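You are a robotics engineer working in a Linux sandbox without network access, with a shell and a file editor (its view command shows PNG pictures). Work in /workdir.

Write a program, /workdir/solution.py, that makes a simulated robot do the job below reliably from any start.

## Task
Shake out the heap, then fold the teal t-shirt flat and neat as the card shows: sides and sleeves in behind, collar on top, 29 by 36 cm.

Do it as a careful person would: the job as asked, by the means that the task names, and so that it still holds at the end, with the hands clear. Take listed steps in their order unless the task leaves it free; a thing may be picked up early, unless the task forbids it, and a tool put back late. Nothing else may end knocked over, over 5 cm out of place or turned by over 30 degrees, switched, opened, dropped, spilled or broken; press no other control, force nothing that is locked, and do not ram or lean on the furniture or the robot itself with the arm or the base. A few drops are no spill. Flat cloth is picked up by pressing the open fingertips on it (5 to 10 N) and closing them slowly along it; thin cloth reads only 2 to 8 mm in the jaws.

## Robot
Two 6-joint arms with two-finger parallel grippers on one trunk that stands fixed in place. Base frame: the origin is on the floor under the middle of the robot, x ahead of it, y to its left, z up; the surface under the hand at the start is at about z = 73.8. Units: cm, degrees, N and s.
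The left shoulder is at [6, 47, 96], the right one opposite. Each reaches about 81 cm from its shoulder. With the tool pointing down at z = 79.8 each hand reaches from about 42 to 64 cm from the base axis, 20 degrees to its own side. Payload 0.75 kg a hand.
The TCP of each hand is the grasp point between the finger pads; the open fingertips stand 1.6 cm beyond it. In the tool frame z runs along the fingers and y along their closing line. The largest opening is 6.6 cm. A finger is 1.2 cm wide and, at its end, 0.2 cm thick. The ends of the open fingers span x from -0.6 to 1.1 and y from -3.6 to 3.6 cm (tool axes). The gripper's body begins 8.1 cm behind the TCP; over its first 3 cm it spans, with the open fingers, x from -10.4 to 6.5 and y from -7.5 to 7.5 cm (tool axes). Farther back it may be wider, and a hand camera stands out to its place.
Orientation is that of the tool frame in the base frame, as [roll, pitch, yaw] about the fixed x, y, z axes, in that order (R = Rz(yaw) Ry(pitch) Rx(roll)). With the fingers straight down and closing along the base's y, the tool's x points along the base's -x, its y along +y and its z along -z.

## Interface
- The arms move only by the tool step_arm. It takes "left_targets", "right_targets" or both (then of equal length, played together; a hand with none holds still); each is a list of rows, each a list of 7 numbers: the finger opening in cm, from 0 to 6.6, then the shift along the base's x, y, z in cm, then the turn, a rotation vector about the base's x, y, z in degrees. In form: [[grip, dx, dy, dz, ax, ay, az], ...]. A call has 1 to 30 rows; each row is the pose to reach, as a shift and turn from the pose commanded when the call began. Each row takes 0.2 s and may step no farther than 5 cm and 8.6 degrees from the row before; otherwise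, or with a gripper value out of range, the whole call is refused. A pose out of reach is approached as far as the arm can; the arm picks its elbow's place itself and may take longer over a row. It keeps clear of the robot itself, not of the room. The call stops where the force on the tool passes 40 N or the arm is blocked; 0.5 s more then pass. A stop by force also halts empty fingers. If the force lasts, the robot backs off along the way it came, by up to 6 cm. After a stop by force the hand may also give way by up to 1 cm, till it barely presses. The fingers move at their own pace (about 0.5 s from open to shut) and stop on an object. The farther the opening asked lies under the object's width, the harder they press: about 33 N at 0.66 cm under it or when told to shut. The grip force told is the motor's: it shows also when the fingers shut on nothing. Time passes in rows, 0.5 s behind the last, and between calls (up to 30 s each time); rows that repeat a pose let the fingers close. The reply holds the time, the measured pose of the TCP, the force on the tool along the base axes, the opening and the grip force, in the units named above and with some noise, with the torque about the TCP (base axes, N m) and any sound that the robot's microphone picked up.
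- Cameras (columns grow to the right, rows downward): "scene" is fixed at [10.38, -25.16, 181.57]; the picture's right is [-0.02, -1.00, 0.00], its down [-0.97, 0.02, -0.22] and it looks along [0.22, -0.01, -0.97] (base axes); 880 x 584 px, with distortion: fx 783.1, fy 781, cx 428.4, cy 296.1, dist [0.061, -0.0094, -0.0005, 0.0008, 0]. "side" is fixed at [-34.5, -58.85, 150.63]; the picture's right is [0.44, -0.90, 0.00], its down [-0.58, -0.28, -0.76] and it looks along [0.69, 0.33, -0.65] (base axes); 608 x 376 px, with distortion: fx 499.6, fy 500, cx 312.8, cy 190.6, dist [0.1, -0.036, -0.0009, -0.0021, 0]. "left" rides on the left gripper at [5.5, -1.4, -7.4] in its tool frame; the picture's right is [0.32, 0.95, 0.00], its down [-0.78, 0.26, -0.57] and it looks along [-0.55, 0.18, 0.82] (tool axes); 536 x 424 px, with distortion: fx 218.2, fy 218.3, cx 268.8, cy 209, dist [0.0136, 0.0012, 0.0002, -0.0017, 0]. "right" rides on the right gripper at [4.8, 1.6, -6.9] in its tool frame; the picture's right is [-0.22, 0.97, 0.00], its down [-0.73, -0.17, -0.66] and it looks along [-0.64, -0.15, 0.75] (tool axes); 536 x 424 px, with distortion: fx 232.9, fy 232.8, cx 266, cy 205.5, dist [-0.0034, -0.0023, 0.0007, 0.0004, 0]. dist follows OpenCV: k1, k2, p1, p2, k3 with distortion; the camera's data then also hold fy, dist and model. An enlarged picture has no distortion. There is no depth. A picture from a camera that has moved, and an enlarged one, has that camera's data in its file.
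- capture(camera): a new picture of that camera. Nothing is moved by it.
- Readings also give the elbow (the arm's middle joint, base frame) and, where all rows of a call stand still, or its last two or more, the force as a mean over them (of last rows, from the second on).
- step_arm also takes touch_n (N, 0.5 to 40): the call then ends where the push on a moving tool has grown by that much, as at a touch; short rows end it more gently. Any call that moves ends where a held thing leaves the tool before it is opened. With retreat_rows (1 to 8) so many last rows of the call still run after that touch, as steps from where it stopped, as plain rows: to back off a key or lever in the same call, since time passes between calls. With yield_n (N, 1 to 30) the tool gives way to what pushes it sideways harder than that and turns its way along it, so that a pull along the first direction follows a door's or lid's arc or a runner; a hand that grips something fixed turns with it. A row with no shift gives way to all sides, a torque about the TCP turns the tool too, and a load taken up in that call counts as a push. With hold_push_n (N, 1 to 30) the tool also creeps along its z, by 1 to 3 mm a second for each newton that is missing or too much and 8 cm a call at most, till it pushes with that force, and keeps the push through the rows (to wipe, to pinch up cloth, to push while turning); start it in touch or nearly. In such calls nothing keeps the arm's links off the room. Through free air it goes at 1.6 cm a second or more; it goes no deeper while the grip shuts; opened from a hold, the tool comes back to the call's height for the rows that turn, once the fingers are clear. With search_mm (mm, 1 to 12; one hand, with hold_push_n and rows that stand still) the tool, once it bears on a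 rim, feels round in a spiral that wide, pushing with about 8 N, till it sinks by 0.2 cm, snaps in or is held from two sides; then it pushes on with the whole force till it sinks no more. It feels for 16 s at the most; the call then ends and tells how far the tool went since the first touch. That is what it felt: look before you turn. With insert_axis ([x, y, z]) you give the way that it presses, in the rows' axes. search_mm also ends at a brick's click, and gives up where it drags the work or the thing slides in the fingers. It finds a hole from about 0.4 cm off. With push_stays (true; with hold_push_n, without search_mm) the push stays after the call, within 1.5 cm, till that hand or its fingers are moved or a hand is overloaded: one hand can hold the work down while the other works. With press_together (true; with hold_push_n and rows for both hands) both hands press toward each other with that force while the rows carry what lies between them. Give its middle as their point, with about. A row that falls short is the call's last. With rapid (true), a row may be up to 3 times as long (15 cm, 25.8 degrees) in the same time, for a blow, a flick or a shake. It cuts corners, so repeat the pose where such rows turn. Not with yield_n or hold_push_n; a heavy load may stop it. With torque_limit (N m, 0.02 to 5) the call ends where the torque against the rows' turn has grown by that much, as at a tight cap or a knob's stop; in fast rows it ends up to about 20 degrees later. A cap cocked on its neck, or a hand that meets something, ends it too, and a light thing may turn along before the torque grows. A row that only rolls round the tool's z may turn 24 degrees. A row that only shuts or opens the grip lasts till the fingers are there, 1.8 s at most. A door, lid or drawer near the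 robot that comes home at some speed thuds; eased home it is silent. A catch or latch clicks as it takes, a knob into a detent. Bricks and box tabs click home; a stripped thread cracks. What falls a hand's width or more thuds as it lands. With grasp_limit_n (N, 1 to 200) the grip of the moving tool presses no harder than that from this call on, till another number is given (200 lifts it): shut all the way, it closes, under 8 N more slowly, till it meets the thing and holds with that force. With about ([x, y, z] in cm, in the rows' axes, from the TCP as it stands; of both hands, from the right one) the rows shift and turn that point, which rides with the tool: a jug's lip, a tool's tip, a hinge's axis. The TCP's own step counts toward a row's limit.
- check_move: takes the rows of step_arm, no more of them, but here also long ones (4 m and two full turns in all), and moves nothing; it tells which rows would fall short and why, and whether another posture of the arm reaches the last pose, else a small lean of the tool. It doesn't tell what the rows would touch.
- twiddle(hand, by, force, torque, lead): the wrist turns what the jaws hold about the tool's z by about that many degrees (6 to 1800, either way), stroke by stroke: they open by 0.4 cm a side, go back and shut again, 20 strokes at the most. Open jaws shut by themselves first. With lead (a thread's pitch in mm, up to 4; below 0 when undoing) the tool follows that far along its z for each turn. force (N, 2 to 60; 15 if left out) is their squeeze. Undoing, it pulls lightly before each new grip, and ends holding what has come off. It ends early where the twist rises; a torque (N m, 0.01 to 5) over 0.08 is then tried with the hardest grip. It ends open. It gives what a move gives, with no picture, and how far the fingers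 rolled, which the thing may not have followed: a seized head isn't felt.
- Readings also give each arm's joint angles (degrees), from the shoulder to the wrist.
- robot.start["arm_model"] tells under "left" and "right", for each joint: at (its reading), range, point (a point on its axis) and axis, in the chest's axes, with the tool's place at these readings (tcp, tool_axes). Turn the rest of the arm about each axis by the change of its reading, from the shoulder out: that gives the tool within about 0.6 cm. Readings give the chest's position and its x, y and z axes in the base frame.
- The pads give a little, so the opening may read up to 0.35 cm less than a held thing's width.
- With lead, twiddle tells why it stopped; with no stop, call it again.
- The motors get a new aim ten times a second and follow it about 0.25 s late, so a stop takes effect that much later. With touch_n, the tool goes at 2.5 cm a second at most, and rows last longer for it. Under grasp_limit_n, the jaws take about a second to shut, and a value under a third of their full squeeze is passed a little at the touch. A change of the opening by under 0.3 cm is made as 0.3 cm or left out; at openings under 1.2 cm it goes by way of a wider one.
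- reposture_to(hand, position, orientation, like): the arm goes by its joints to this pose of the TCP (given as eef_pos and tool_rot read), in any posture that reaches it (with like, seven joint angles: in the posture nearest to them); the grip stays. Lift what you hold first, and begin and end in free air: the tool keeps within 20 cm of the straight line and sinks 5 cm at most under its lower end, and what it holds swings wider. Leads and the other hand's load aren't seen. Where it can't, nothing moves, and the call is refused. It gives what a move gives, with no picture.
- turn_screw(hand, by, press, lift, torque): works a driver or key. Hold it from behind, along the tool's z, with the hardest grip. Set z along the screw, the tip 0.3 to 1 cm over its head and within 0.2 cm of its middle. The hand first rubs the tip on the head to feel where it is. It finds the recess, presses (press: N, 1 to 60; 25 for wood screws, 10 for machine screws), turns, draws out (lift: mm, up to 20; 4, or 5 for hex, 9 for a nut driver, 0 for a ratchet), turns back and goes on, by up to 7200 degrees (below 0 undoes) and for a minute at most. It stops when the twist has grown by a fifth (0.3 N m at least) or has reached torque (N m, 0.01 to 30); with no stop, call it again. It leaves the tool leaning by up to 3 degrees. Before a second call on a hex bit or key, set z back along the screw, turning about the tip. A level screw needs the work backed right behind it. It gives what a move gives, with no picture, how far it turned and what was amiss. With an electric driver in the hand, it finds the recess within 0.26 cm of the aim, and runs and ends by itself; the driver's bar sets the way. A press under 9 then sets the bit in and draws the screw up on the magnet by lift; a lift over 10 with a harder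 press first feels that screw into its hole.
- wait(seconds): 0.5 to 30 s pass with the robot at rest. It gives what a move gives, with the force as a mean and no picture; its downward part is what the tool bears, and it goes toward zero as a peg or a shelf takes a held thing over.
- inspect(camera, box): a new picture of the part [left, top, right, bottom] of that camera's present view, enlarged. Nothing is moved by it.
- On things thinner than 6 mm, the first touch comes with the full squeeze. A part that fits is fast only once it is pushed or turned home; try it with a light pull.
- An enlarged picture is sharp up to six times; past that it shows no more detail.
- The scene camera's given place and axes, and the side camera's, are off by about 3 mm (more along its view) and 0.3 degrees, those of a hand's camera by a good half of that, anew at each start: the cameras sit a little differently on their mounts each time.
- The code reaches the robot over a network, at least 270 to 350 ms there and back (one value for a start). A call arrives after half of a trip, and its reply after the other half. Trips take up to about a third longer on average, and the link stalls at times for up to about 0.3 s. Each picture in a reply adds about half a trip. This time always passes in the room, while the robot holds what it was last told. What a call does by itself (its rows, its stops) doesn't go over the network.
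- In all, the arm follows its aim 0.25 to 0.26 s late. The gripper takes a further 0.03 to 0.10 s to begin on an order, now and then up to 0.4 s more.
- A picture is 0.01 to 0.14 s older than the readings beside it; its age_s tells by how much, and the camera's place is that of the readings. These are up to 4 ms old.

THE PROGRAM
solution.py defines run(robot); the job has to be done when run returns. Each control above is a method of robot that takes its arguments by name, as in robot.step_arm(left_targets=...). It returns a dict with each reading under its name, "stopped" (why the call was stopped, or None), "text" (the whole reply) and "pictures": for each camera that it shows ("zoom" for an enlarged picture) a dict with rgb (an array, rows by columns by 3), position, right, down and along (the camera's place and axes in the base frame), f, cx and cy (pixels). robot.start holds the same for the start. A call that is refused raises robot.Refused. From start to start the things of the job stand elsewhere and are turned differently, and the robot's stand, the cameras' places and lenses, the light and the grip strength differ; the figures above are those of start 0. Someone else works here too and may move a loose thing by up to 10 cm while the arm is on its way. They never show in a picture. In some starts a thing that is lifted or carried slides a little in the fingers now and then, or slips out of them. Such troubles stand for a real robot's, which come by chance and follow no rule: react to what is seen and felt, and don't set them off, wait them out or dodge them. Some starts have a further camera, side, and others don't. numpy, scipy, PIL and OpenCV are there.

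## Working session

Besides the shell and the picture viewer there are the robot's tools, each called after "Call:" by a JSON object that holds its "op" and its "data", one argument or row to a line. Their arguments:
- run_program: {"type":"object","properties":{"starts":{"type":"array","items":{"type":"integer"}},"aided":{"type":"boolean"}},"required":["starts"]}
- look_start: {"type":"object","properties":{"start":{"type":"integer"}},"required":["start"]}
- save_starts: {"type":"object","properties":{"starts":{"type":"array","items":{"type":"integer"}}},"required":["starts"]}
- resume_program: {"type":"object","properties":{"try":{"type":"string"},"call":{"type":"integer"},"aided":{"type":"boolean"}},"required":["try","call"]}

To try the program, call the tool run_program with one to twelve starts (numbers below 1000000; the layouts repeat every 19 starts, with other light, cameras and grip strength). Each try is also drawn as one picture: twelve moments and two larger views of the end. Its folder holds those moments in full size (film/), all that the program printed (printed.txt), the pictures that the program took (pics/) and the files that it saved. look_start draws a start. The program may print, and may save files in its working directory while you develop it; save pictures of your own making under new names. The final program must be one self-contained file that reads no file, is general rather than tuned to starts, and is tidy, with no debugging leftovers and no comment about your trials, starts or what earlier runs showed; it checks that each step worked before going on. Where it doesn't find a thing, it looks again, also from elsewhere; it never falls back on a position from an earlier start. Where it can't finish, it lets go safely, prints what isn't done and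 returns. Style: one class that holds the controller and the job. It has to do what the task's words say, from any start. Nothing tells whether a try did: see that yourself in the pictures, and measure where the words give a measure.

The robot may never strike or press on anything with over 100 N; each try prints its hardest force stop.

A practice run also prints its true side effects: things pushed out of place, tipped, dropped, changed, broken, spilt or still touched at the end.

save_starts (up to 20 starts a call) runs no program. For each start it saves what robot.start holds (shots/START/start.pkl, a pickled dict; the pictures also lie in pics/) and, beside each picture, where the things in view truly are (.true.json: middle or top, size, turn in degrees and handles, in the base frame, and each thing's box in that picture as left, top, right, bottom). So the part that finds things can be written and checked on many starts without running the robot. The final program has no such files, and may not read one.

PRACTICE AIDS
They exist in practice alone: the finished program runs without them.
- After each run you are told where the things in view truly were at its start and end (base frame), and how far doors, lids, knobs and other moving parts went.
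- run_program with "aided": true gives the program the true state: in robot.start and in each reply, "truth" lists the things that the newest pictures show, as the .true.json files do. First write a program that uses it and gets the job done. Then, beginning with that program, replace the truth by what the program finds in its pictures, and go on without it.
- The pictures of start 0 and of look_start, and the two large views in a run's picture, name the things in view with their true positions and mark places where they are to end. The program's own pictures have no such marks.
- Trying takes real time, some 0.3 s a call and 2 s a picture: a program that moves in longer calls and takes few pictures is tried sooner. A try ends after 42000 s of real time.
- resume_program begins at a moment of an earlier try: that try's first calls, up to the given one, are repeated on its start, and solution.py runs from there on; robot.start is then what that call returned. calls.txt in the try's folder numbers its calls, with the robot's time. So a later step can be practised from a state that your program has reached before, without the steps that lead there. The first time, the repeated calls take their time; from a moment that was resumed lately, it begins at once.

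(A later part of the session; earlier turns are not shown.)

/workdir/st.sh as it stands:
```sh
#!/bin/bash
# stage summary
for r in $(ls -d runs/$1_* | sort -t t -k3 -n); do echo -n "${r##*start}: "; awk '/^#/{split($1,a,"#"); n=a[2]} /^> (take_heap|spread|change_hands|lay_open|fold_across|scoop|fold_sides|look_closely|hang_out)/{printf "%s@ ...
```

```bash
cd /workdir; for d in runs/0*; do l=$(grep "^#" $d/log.txt 2>/dev/null | grep " t=" | tail -1 | awk '{print $3,$4}' | sed 's,.*/,,'); echo $l $d; done | sort -n | tail -24; ls -la runs/057_start52 | grep -v "cap_\|dbg_"; ls runs/057_start56 | grep -v "cap_\|dbg_"; ./st.sh 057; grep "^SET\|^END\|^PAT\|^TOP\|^EXC\|< measure\|< relief\|lay_sides\|< excess\|X hang\|GRIP" runs/057_*/log.txt | cut -c15-17,25-200
```

```text
5129 t=356.5 runs/035_start37
5408 t=352.5 runs/033_start3
5578 t=383.6 runs/033_start15
5644 t=434.6 runs/035_start2
6160 t=456.4 runs/056_start45
6228 t=473.9 runs/033_start5
6383 t=456.1 runs/056_start44
6661 t=520.1 runs/033_start7
7225 t=559.3 runs/056_start48
7430 t=549.2 runs/056_start40
7489 t=541.9 runs/056_start47
8407 t=460.2 runs/057_start56
8856 t=486.1 runs/057_start62
8865 t=456.7 runs/057_start58
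8866 t=511.1 runs/057_start55
8868 t=493.2 runs/057_start60
8870 t=461.1 runs/057_start59
8871 t=452.4 runs/057_start57
8872 t=481.9 runs/057_start63
8874 t=478.0 runs/057_start54
8881 t=511.2 runs/057_start53
8899 t=493.0 runs/057_start61
8899 t=512.6 runs/057_start52
8919 t=792.4 runs/056_start41
total 10024
drwxr-xr-x   4 agent agent   4096 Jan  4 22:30 .
drwxr-xr-x 144 agent agent   4096 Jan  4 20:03 ..
drwxr-xr-x   2 agent agent  16384 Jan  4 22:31 .link
-rw-r--r--   1 agent agent  40084 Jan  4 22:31 log.txt
drwxr-xr-x   2 agent agent   4096 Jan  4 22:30 pics
-rw-r--r--   1 agent agent     15 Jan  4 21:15 printed.txt
-rw-r--r--   1 agent agent  72844 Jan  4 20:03 solution.py
calls.txt
film
film.png
log.txt
pics
printed.txt
solution.py
52: take_h@5 [39.0] [77.0] spread@39 hang_o@39 [80.47] [True] lay_op@56 hang_o@56 [47.09] change@64 hang_o@79 [51.09] fold_a@92 scoop@102 fold_s@118 END take_h@143 [55.5] [78.0] spread@180 hang_o@180 [81.54] [False] spread@198 hang_o@198 [76.5] [True] lay_op@216 hang_o@216 [47.09] change@224 look_c@239 
53: take_h@5 [35.5] [74.5] spread@41 hang_o@41 [77.79] [False] spread@59 hang_o@59 [76.5] [True] lay_op@77 hang_o@77 [51.09] change@86 hang_o@101 [47.09] fold_a@113 scoop@123 fold_s@139 END take_h@194 [58.0] [76.5] look_c@227 spread@239 hang_o@239 [79.93] 
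54: take_h@5 [35.5] [63.0] look_c@35 [59.5] [69.5] look_c@63 spread@71 hang_o@71 [66.75] [False] spread@92 hang_o@92 [59.89] [False] spread@109 hang_o@109 [83.0] [False] lay_op@142 hang_o@142 [43.4] change@149 hang_o@162 [43.4] spread@180 hang_o@180 [46.24] [False] spread@200 hang_o@200 [83.0] [False] SET 
55: take_h@5 [39.5] [71.5] spread@42 hang_o@42 [74.57] [True] lay_op@61 hang_o@61 [51.09] fold_a@74 scoop@86 fold_s@102 END take_h@121 [53.0] [76.0] spread@163 hang_o@163 [79.4] [False] spread@179 hang_o@179 [76.5] [True] lay_op@199 hang_o@199 [51.09] fold_a@212 look_c@219 scoop@230 fold_s@246 
56: take_h@5 [42.5] [77.0] spread@37 hang_o@37 [80.47] [False] spread@55 hang_o@55 [76.5] [True] lay_op@75 hang_o@75 [47.09] change@83 hang_o@98 [47.09] fold_a@110 scoop@120 fold_s@134 END take_h@171 [54.5] [73.5] spread@208 hang_o@208 [76.71] [False] SET 
57: take_h@5 [39.5] [67.0] [73.5] spread@57 hang_o@57 [83.23] [False] spread@74 hang_o@74 [76.5] [True] lay_op@92 hang_o@92 [51.09] fold_a@105 look_c@114 scoop@125 fold_s@142 END take_h@179 [49.0] [65.0] 
58: take_h@5 [57.5] [79.5] spread@43 hang_o@43 [81.54] [False] spread@61 hang_o@61 [76.5] [True] lay_op@82 hang_o@82 [47.09] fold_a@94 look_c@101 scoop@114 fold_s@128 END take_h@159 [46.5] [78.0] spread@199 hang_o@199 [75.15] [False] spread@214 hang_o@214 [59.89] [False] 
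59: take_h@5 [40.5] [61.5] [71.0] spread@57 hang_o@57 [80.32] [False] SET take_h@71 [38.0] [63.5] [63.0] [71.5] spread@137 hang_o@137 [74.57] [True] lay_op@154 hang_o@154 [51.09] change@163 hang_o@176 [47.09] fold_a@188 
60: take_h@5 [32.5] [81.5] spread@37 hang_o@37 [81.54] [False] spread@53 hang_o@53 [76.5] [True] lay_op@71 hang_o@71 [51.09] change@80 hang_o@95 [55.43] fold_a@109 scoop@119 fold_s@135 END take_h@154 [48.0] [74.0] spread@190 hang_o@190 [77.25] [False] spread@206 hang_o@206 [76.5] [True] lay_op@224 hang_o@224 
61: take_h@5 [37.0] [84.0] spread@39 hang_o@39 [81.54] [False] spread@55 hang_o@55 [76.5] [True] lay_op@73 hang_o@73 [51.09] change@82 hang_o@97 [47.09] fold_a@109 scoop@119 fold_s@135 END take_h@185 [53.0] [75.0] spread@220 hang_o@220 [78.32] [False] 
62: take_h@5 [62.5] [77.0] spread@38 hang_o@38 [80.47] [False] spread@56 hang_o@56 [76.5] [True] lay_op@76 hang_o@76 [51.09] fold_a@89 scoop@99 fold_s@113 END take_h@150 [33.0] [73.0] spread@189 hang_o@189 [76.18] [False] spread@205 hang_o@205 [76.5] [False] 
63: take_h@5 [39.0] [69.0] [64.0] [77.5] spread@64 hang_o@64 [81.01] [False] spread@84 hang_o@84 [76.5] [True] lay_op@105 hang_o@105 [55.43] fold_a@119 scoop@131 fold_s@150 END take_h@206 [51.5] [64.5] 
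52/:  GRIP 1.2 [[-0.4, -0.3, -0.4], [4.8, 1.6, -0.7]] [0.37, 0.44]
52/:> lay_sides [26.2 23.9  4.5]
52/:  X hang 28.7 L -0.7 27.4 -1.5 | hems -5.5 6.4 -36.7 , -2.6 1.2 -10.9 | sleeve 5.8 6.1 -45.9
52/:< excess_at_sides [-2.9, -0.9, 1.1]
52/:> lay_sides [28.7 24.7  3.6]
52/:< excess_at_sides [0.1, 0.9, 0.2]
52/:< measure [29.47, 37.26, -0.47, 0.73]
52/:< relief 1.4
52/:END [] 4.0 296
53/:  GRIP 1.2 [[-0.5, -0.7, -0.4], [3.9, 1.5, -0.7]] [0.23, 0.47]
53/:> lay_sides [26.2 23.9  4.5]
53/:  X hang 28.6 L -1.0 27.2 -1.6 | hems 1.2 -6.2 -32.0 , -2.3 -3.8 -13.9 | sleeve 4.4 5.0 -44.1
53/:< excess_at_sides [-1.4, 1.1, -1.4]
53/:> lay_sides [27.4 23.   5.7]
53/:< excess_at_sides [0.4, 1.3, -1.9]
53/:> lay_sides [27.1 21.9  7.3]
53/:< excess_at_sides [0.3, 0.5, -1.9]
53/:> lay_sides [26.8 21.4  8. ]
53/:< excess_at_sides [0.4, 0.5, -2.0]
53/:< measure [28.03, 35.94, -2.9, 0.63]
53/:< relief 2.2
53/:END ['its collar is 2.9 cm off the middle', 'a part stands up'] 4.5 363
53/:< relief 1.5
53/:PAT 1.4999999999999996
53/:TOP 4.1
54/:SET 478 the shirt's corners lie out of reach ['lay_open', 'hold_hem', 'take']
55/:  GRIP 1.2 [[-0.6, -0.3, -0.4], [4.4, 1.5, -0.7]] [0.35, 0.39]
55/:> lay_sides [26.2 23.9  4.5]
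55/:  X hang 28.3 L -0.3 27.4 -0.8 | hems 4.8 -4.0 -34.9 , -1.7 -3.9 -9.4 | sleeve 6.5 8.0 -45.1
55/:< excess_at_sides [0.0, 0.0, 0.0]
55/:< measure [28.96, 34.05, -0.34, 0.29]
55/:< relief 1.4
55/:END [] 3.5 239
55/:  GRIP 1.2 [[-1.1, -0.5, -0.4], [2.9, 1.0, -0.7]] [0.37, 0.39]
55/:> lay_sides [26.2 23.9  4.5]
55/:  X hang 28.5 L -0.2 27.1 -0.8 | hems -5.0 4.6 -31.8 , -1.1 1.9 -13.4 | sleeve 6.4 4.9 -42.6
56/:  GRIP 1.2 [[-0.7, -0.9, -0.4], [3.1, 1.3, -0.7]] [0.42, 0.49]
56/:> lay_sides [26.2 23.9  4.5]
56/:  X hang 30.0 L -0.3 28.4 -1.6 | hems 2.7 -5.3 -31.8 , -2.1 -2.3 -13.3 | sleeve 4.9 8.7 -43.4
56/:< excess_at_sides [-0.4, 1.0, -0.7]
56/:> lay_sides [26.5 23.1  5.1]
56/:< excess_at_sides [0.8, 1.2, -1.4]
56/:> lay_sides [25.9 22.   6.3]
56/:< excess_at_sides [0.7, 0.9, -2.0]
56/:> lay_sides [25.3 21.3  8. ]
56/:< excess_at_sides [2.4, 0.3, -1.9]
56/:< measure [28.17, 34.89, -0.99, 0.34]
56/:< relief 1.6
56/:END [] 5.1 351
56/:SET 449 the shirt's corners lie out of reach ['hold_hem', 'take']
57/:  GRIP 1.2 [[-0.4, -0.5, -0.4], [4.4, 1.5, -0.7]] [0.2, 0.51]
57/:> lay_sides [26.2 23.9  4.5]
57/:  X hang 29.6 L -0.2 28.6 -1.8 | hems 2.6 -7.4 -28.3 , -0.8 -3.9 -10.8 | sleeve 4.8 3.7 -43.6
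57/:< excess_at_sides [0.1, 1.5, -2.8]
57/:> lay_sides [26.1 22.6  6.9]
57/:< excess_at_sides [0.7, 0.7, -3.2]
57/:> lay_sides [25.5 22.   8. ]
57/:< excess_at_sides [0.4, 0.7, -2.7]
57/:> lay_sides [25.2 21.4  8. ]
57/:< excess_at_sides [0.2, -0.1, -2.8]
57/:< measure [27.12, 36.75, -2.21, 0.82]
57/:< relief 1.3
57/:END ['its collar is 2.2 cm off the middle'] 3.6 380
58/:  GRIP 1.2 [[-0.8, -0.4, -0.4], [3.7, 1.8, -0.7]] [0.35, 0.35]
58/:> lay_sides [26.2 23.9  4.5]
58/:  X hang 28.3 L -0.5 27.1 -0.6 | hems -4.2 -8.4 -26.0 , -3.2 0.8 -17.6 | sleeve 7.6 6.0 -45.0
58/:< excess_at_sides [-2.2, -0.9, 1.5]
58/:> lay_sides [28.1 24.7  3.2]
58/:< excess_at_sides [-1.7, -0.4, 1.4]
58/:> lay_sides [29.5 25.   2. ]
58/:< excess_at_sides [-0.4, -0.3, 0.8]
58/:< measure [30.22, 37.11, 0.75, 0.73]
58/:< relief 1.0
58/:END [] 3.8 308
59/:SET 146 the shirt's corners lie out of reach ['hold_hem', 'take']
60/:  GRIP 1.2 [[-0.7, -0.9, -0.4], [3.1, 1.1, -0.7]] [0.35, 0.38]
60/:> lay_sides [26.2 23.9  4.5]
60/:  X hang 29.2 L -0.3 27.9 -1.8 | hems 0.2 -6.2 -32.0 , -2.4 -2.6 -13.2 | sleeve 6.2 6.7 -44.7
60/:< excess_at_sides [-0.6, 0.7, -0.3]
60/:< measure [28.22, 34.74, -0.53, 0.4]
60/:< relief 1.8
60/:END [] 3.6 326
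61/:  GRIP 1.2 [[-0.5, -0.4, -0.4], [4.4, 1.5, -0.7]] [0.41, 0.39]
61/:> lay_sides [26.2 23.9  4.5]
61/:  X hang 29.4 L -0.4 27.8 -1.1 | hems -4.5 3.7 -31.1 , -3.8 3.5 -13.7 | sleeve 4.2 6.7 -44.0
61/:< excess_at_sides [0.8, 1.4, -0.9]
61/:> lay_sides [25.5 22.7  5.3]
61/:< excess_at_sides [1.0, 1.3, -1.0]
61/:> lay_sides [24.7 21.6  6.1]
61/:< excess_at_sides [-0.7, -0.0, -0.9]
61/:< measure [27.57, 36.82, -2.35, 0.54]
61/:< relief 2.5
61/:END ['its collar is 2.3 cm off the middle', 'a part stands up'] 5.2 345
61/:< relief 1.5
61/:PAT 1.4999999999999996
61/:TOP 4.0
62/:  GRIP 1.2 [[-0.4, -0.3, -0.4], [4.9, 1.6, -0.7]] [0.24, 0.43]
62/:> lay_sides [26.2 23.9  4.5]
62/:  X hang 29.9 L -0.7 27.7 -0.8 | hems -8.4 5.7 -26.5 , -2.1 4.0 -16.8 | sleeve 5.8 4.8 -43.1
62/:< excess_at_sides [2.5, 2.7, -3.7]
62/:> lay_sides [24.1 21.6  7.6]
62/:< excess_at_sides [1.5, -0.0, -2.2]
62/:> lay_sides [22.8 21.6  8. ]
62/:< excess_at_sides [1.2, -0.0, -3.3]
62/:> lay_sides [22.2 21.6  8. ]
62/:< excess_at_sides [-1.8, -0.0, -2.7]
62/:< measure [27.97, 37.18, -2.06, 1.26]
62/:< relief 1.9
62/:END ['its collar is 2.1 cm off the middle'] 5.9 299
63/:  GRIP 1.2 [[-0.9, -0.8, -0.4], [2.6, 1.7, -0.7]] [0.29, 0.59]
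63/:> lay_sides [26.2 23.9  4.5]
63/:  X hang 28.6 L -0.5 26.5 -0.6 | hems 4.0 -5.3 -29.7 , -2.5 -2.2 -16.0 | sleeve 3.8 2.2 -43.0
63/:< excess_at_sides [-2.8, 0.8, -2.7]
63/:> lay_sides [28.6 23.2  6.8]
63/:< excess_at_sides [0.4, 2.6, -4.0]
63/:> lay_sides [28.2 21.   8. ]
63/:< excess_at_sides [-1.2, 2.2, -4.8]
63/:> lay_sides [29.3 19.9  8. ]
63/:< excess_at_sides [-2.8, 1.6, -5.0]
63/:< measure [29.1, 35.4, -5.59, 1.11]
63/:< relief 2.7
63/:END ['its collar is 5.6 cm off the middle', 'a part stands up'] 5.9 380
63/:< relief 1.3
63/:PAT 1.2999999999999998
63/:TOP 4.9
```

```bash
cd /workdir; sed -i "s/m=re.match(r'#(\\\\d+) scene',l)/m=re.match(r'#(\\\\d+) scene [^!]*\$',l)/" dev/lays.py dev/parcel.py; grep -n "re.match" dev/lays.py; python3 dev/lays.py 057 8; python3 -c "
import cv2; v=cv2.imread('view/a.png'); f=2000/v.shape[1]; cv2.imwrite('view/b.png',cv2.resize(v,None,fx=f,fy=f,interpolation=cv2.INTER_AREA))"; python3 dev/parcel.py 057
```

```text
14:        m=re.match(r'#(\d+) scene [^!]*$',l)
```

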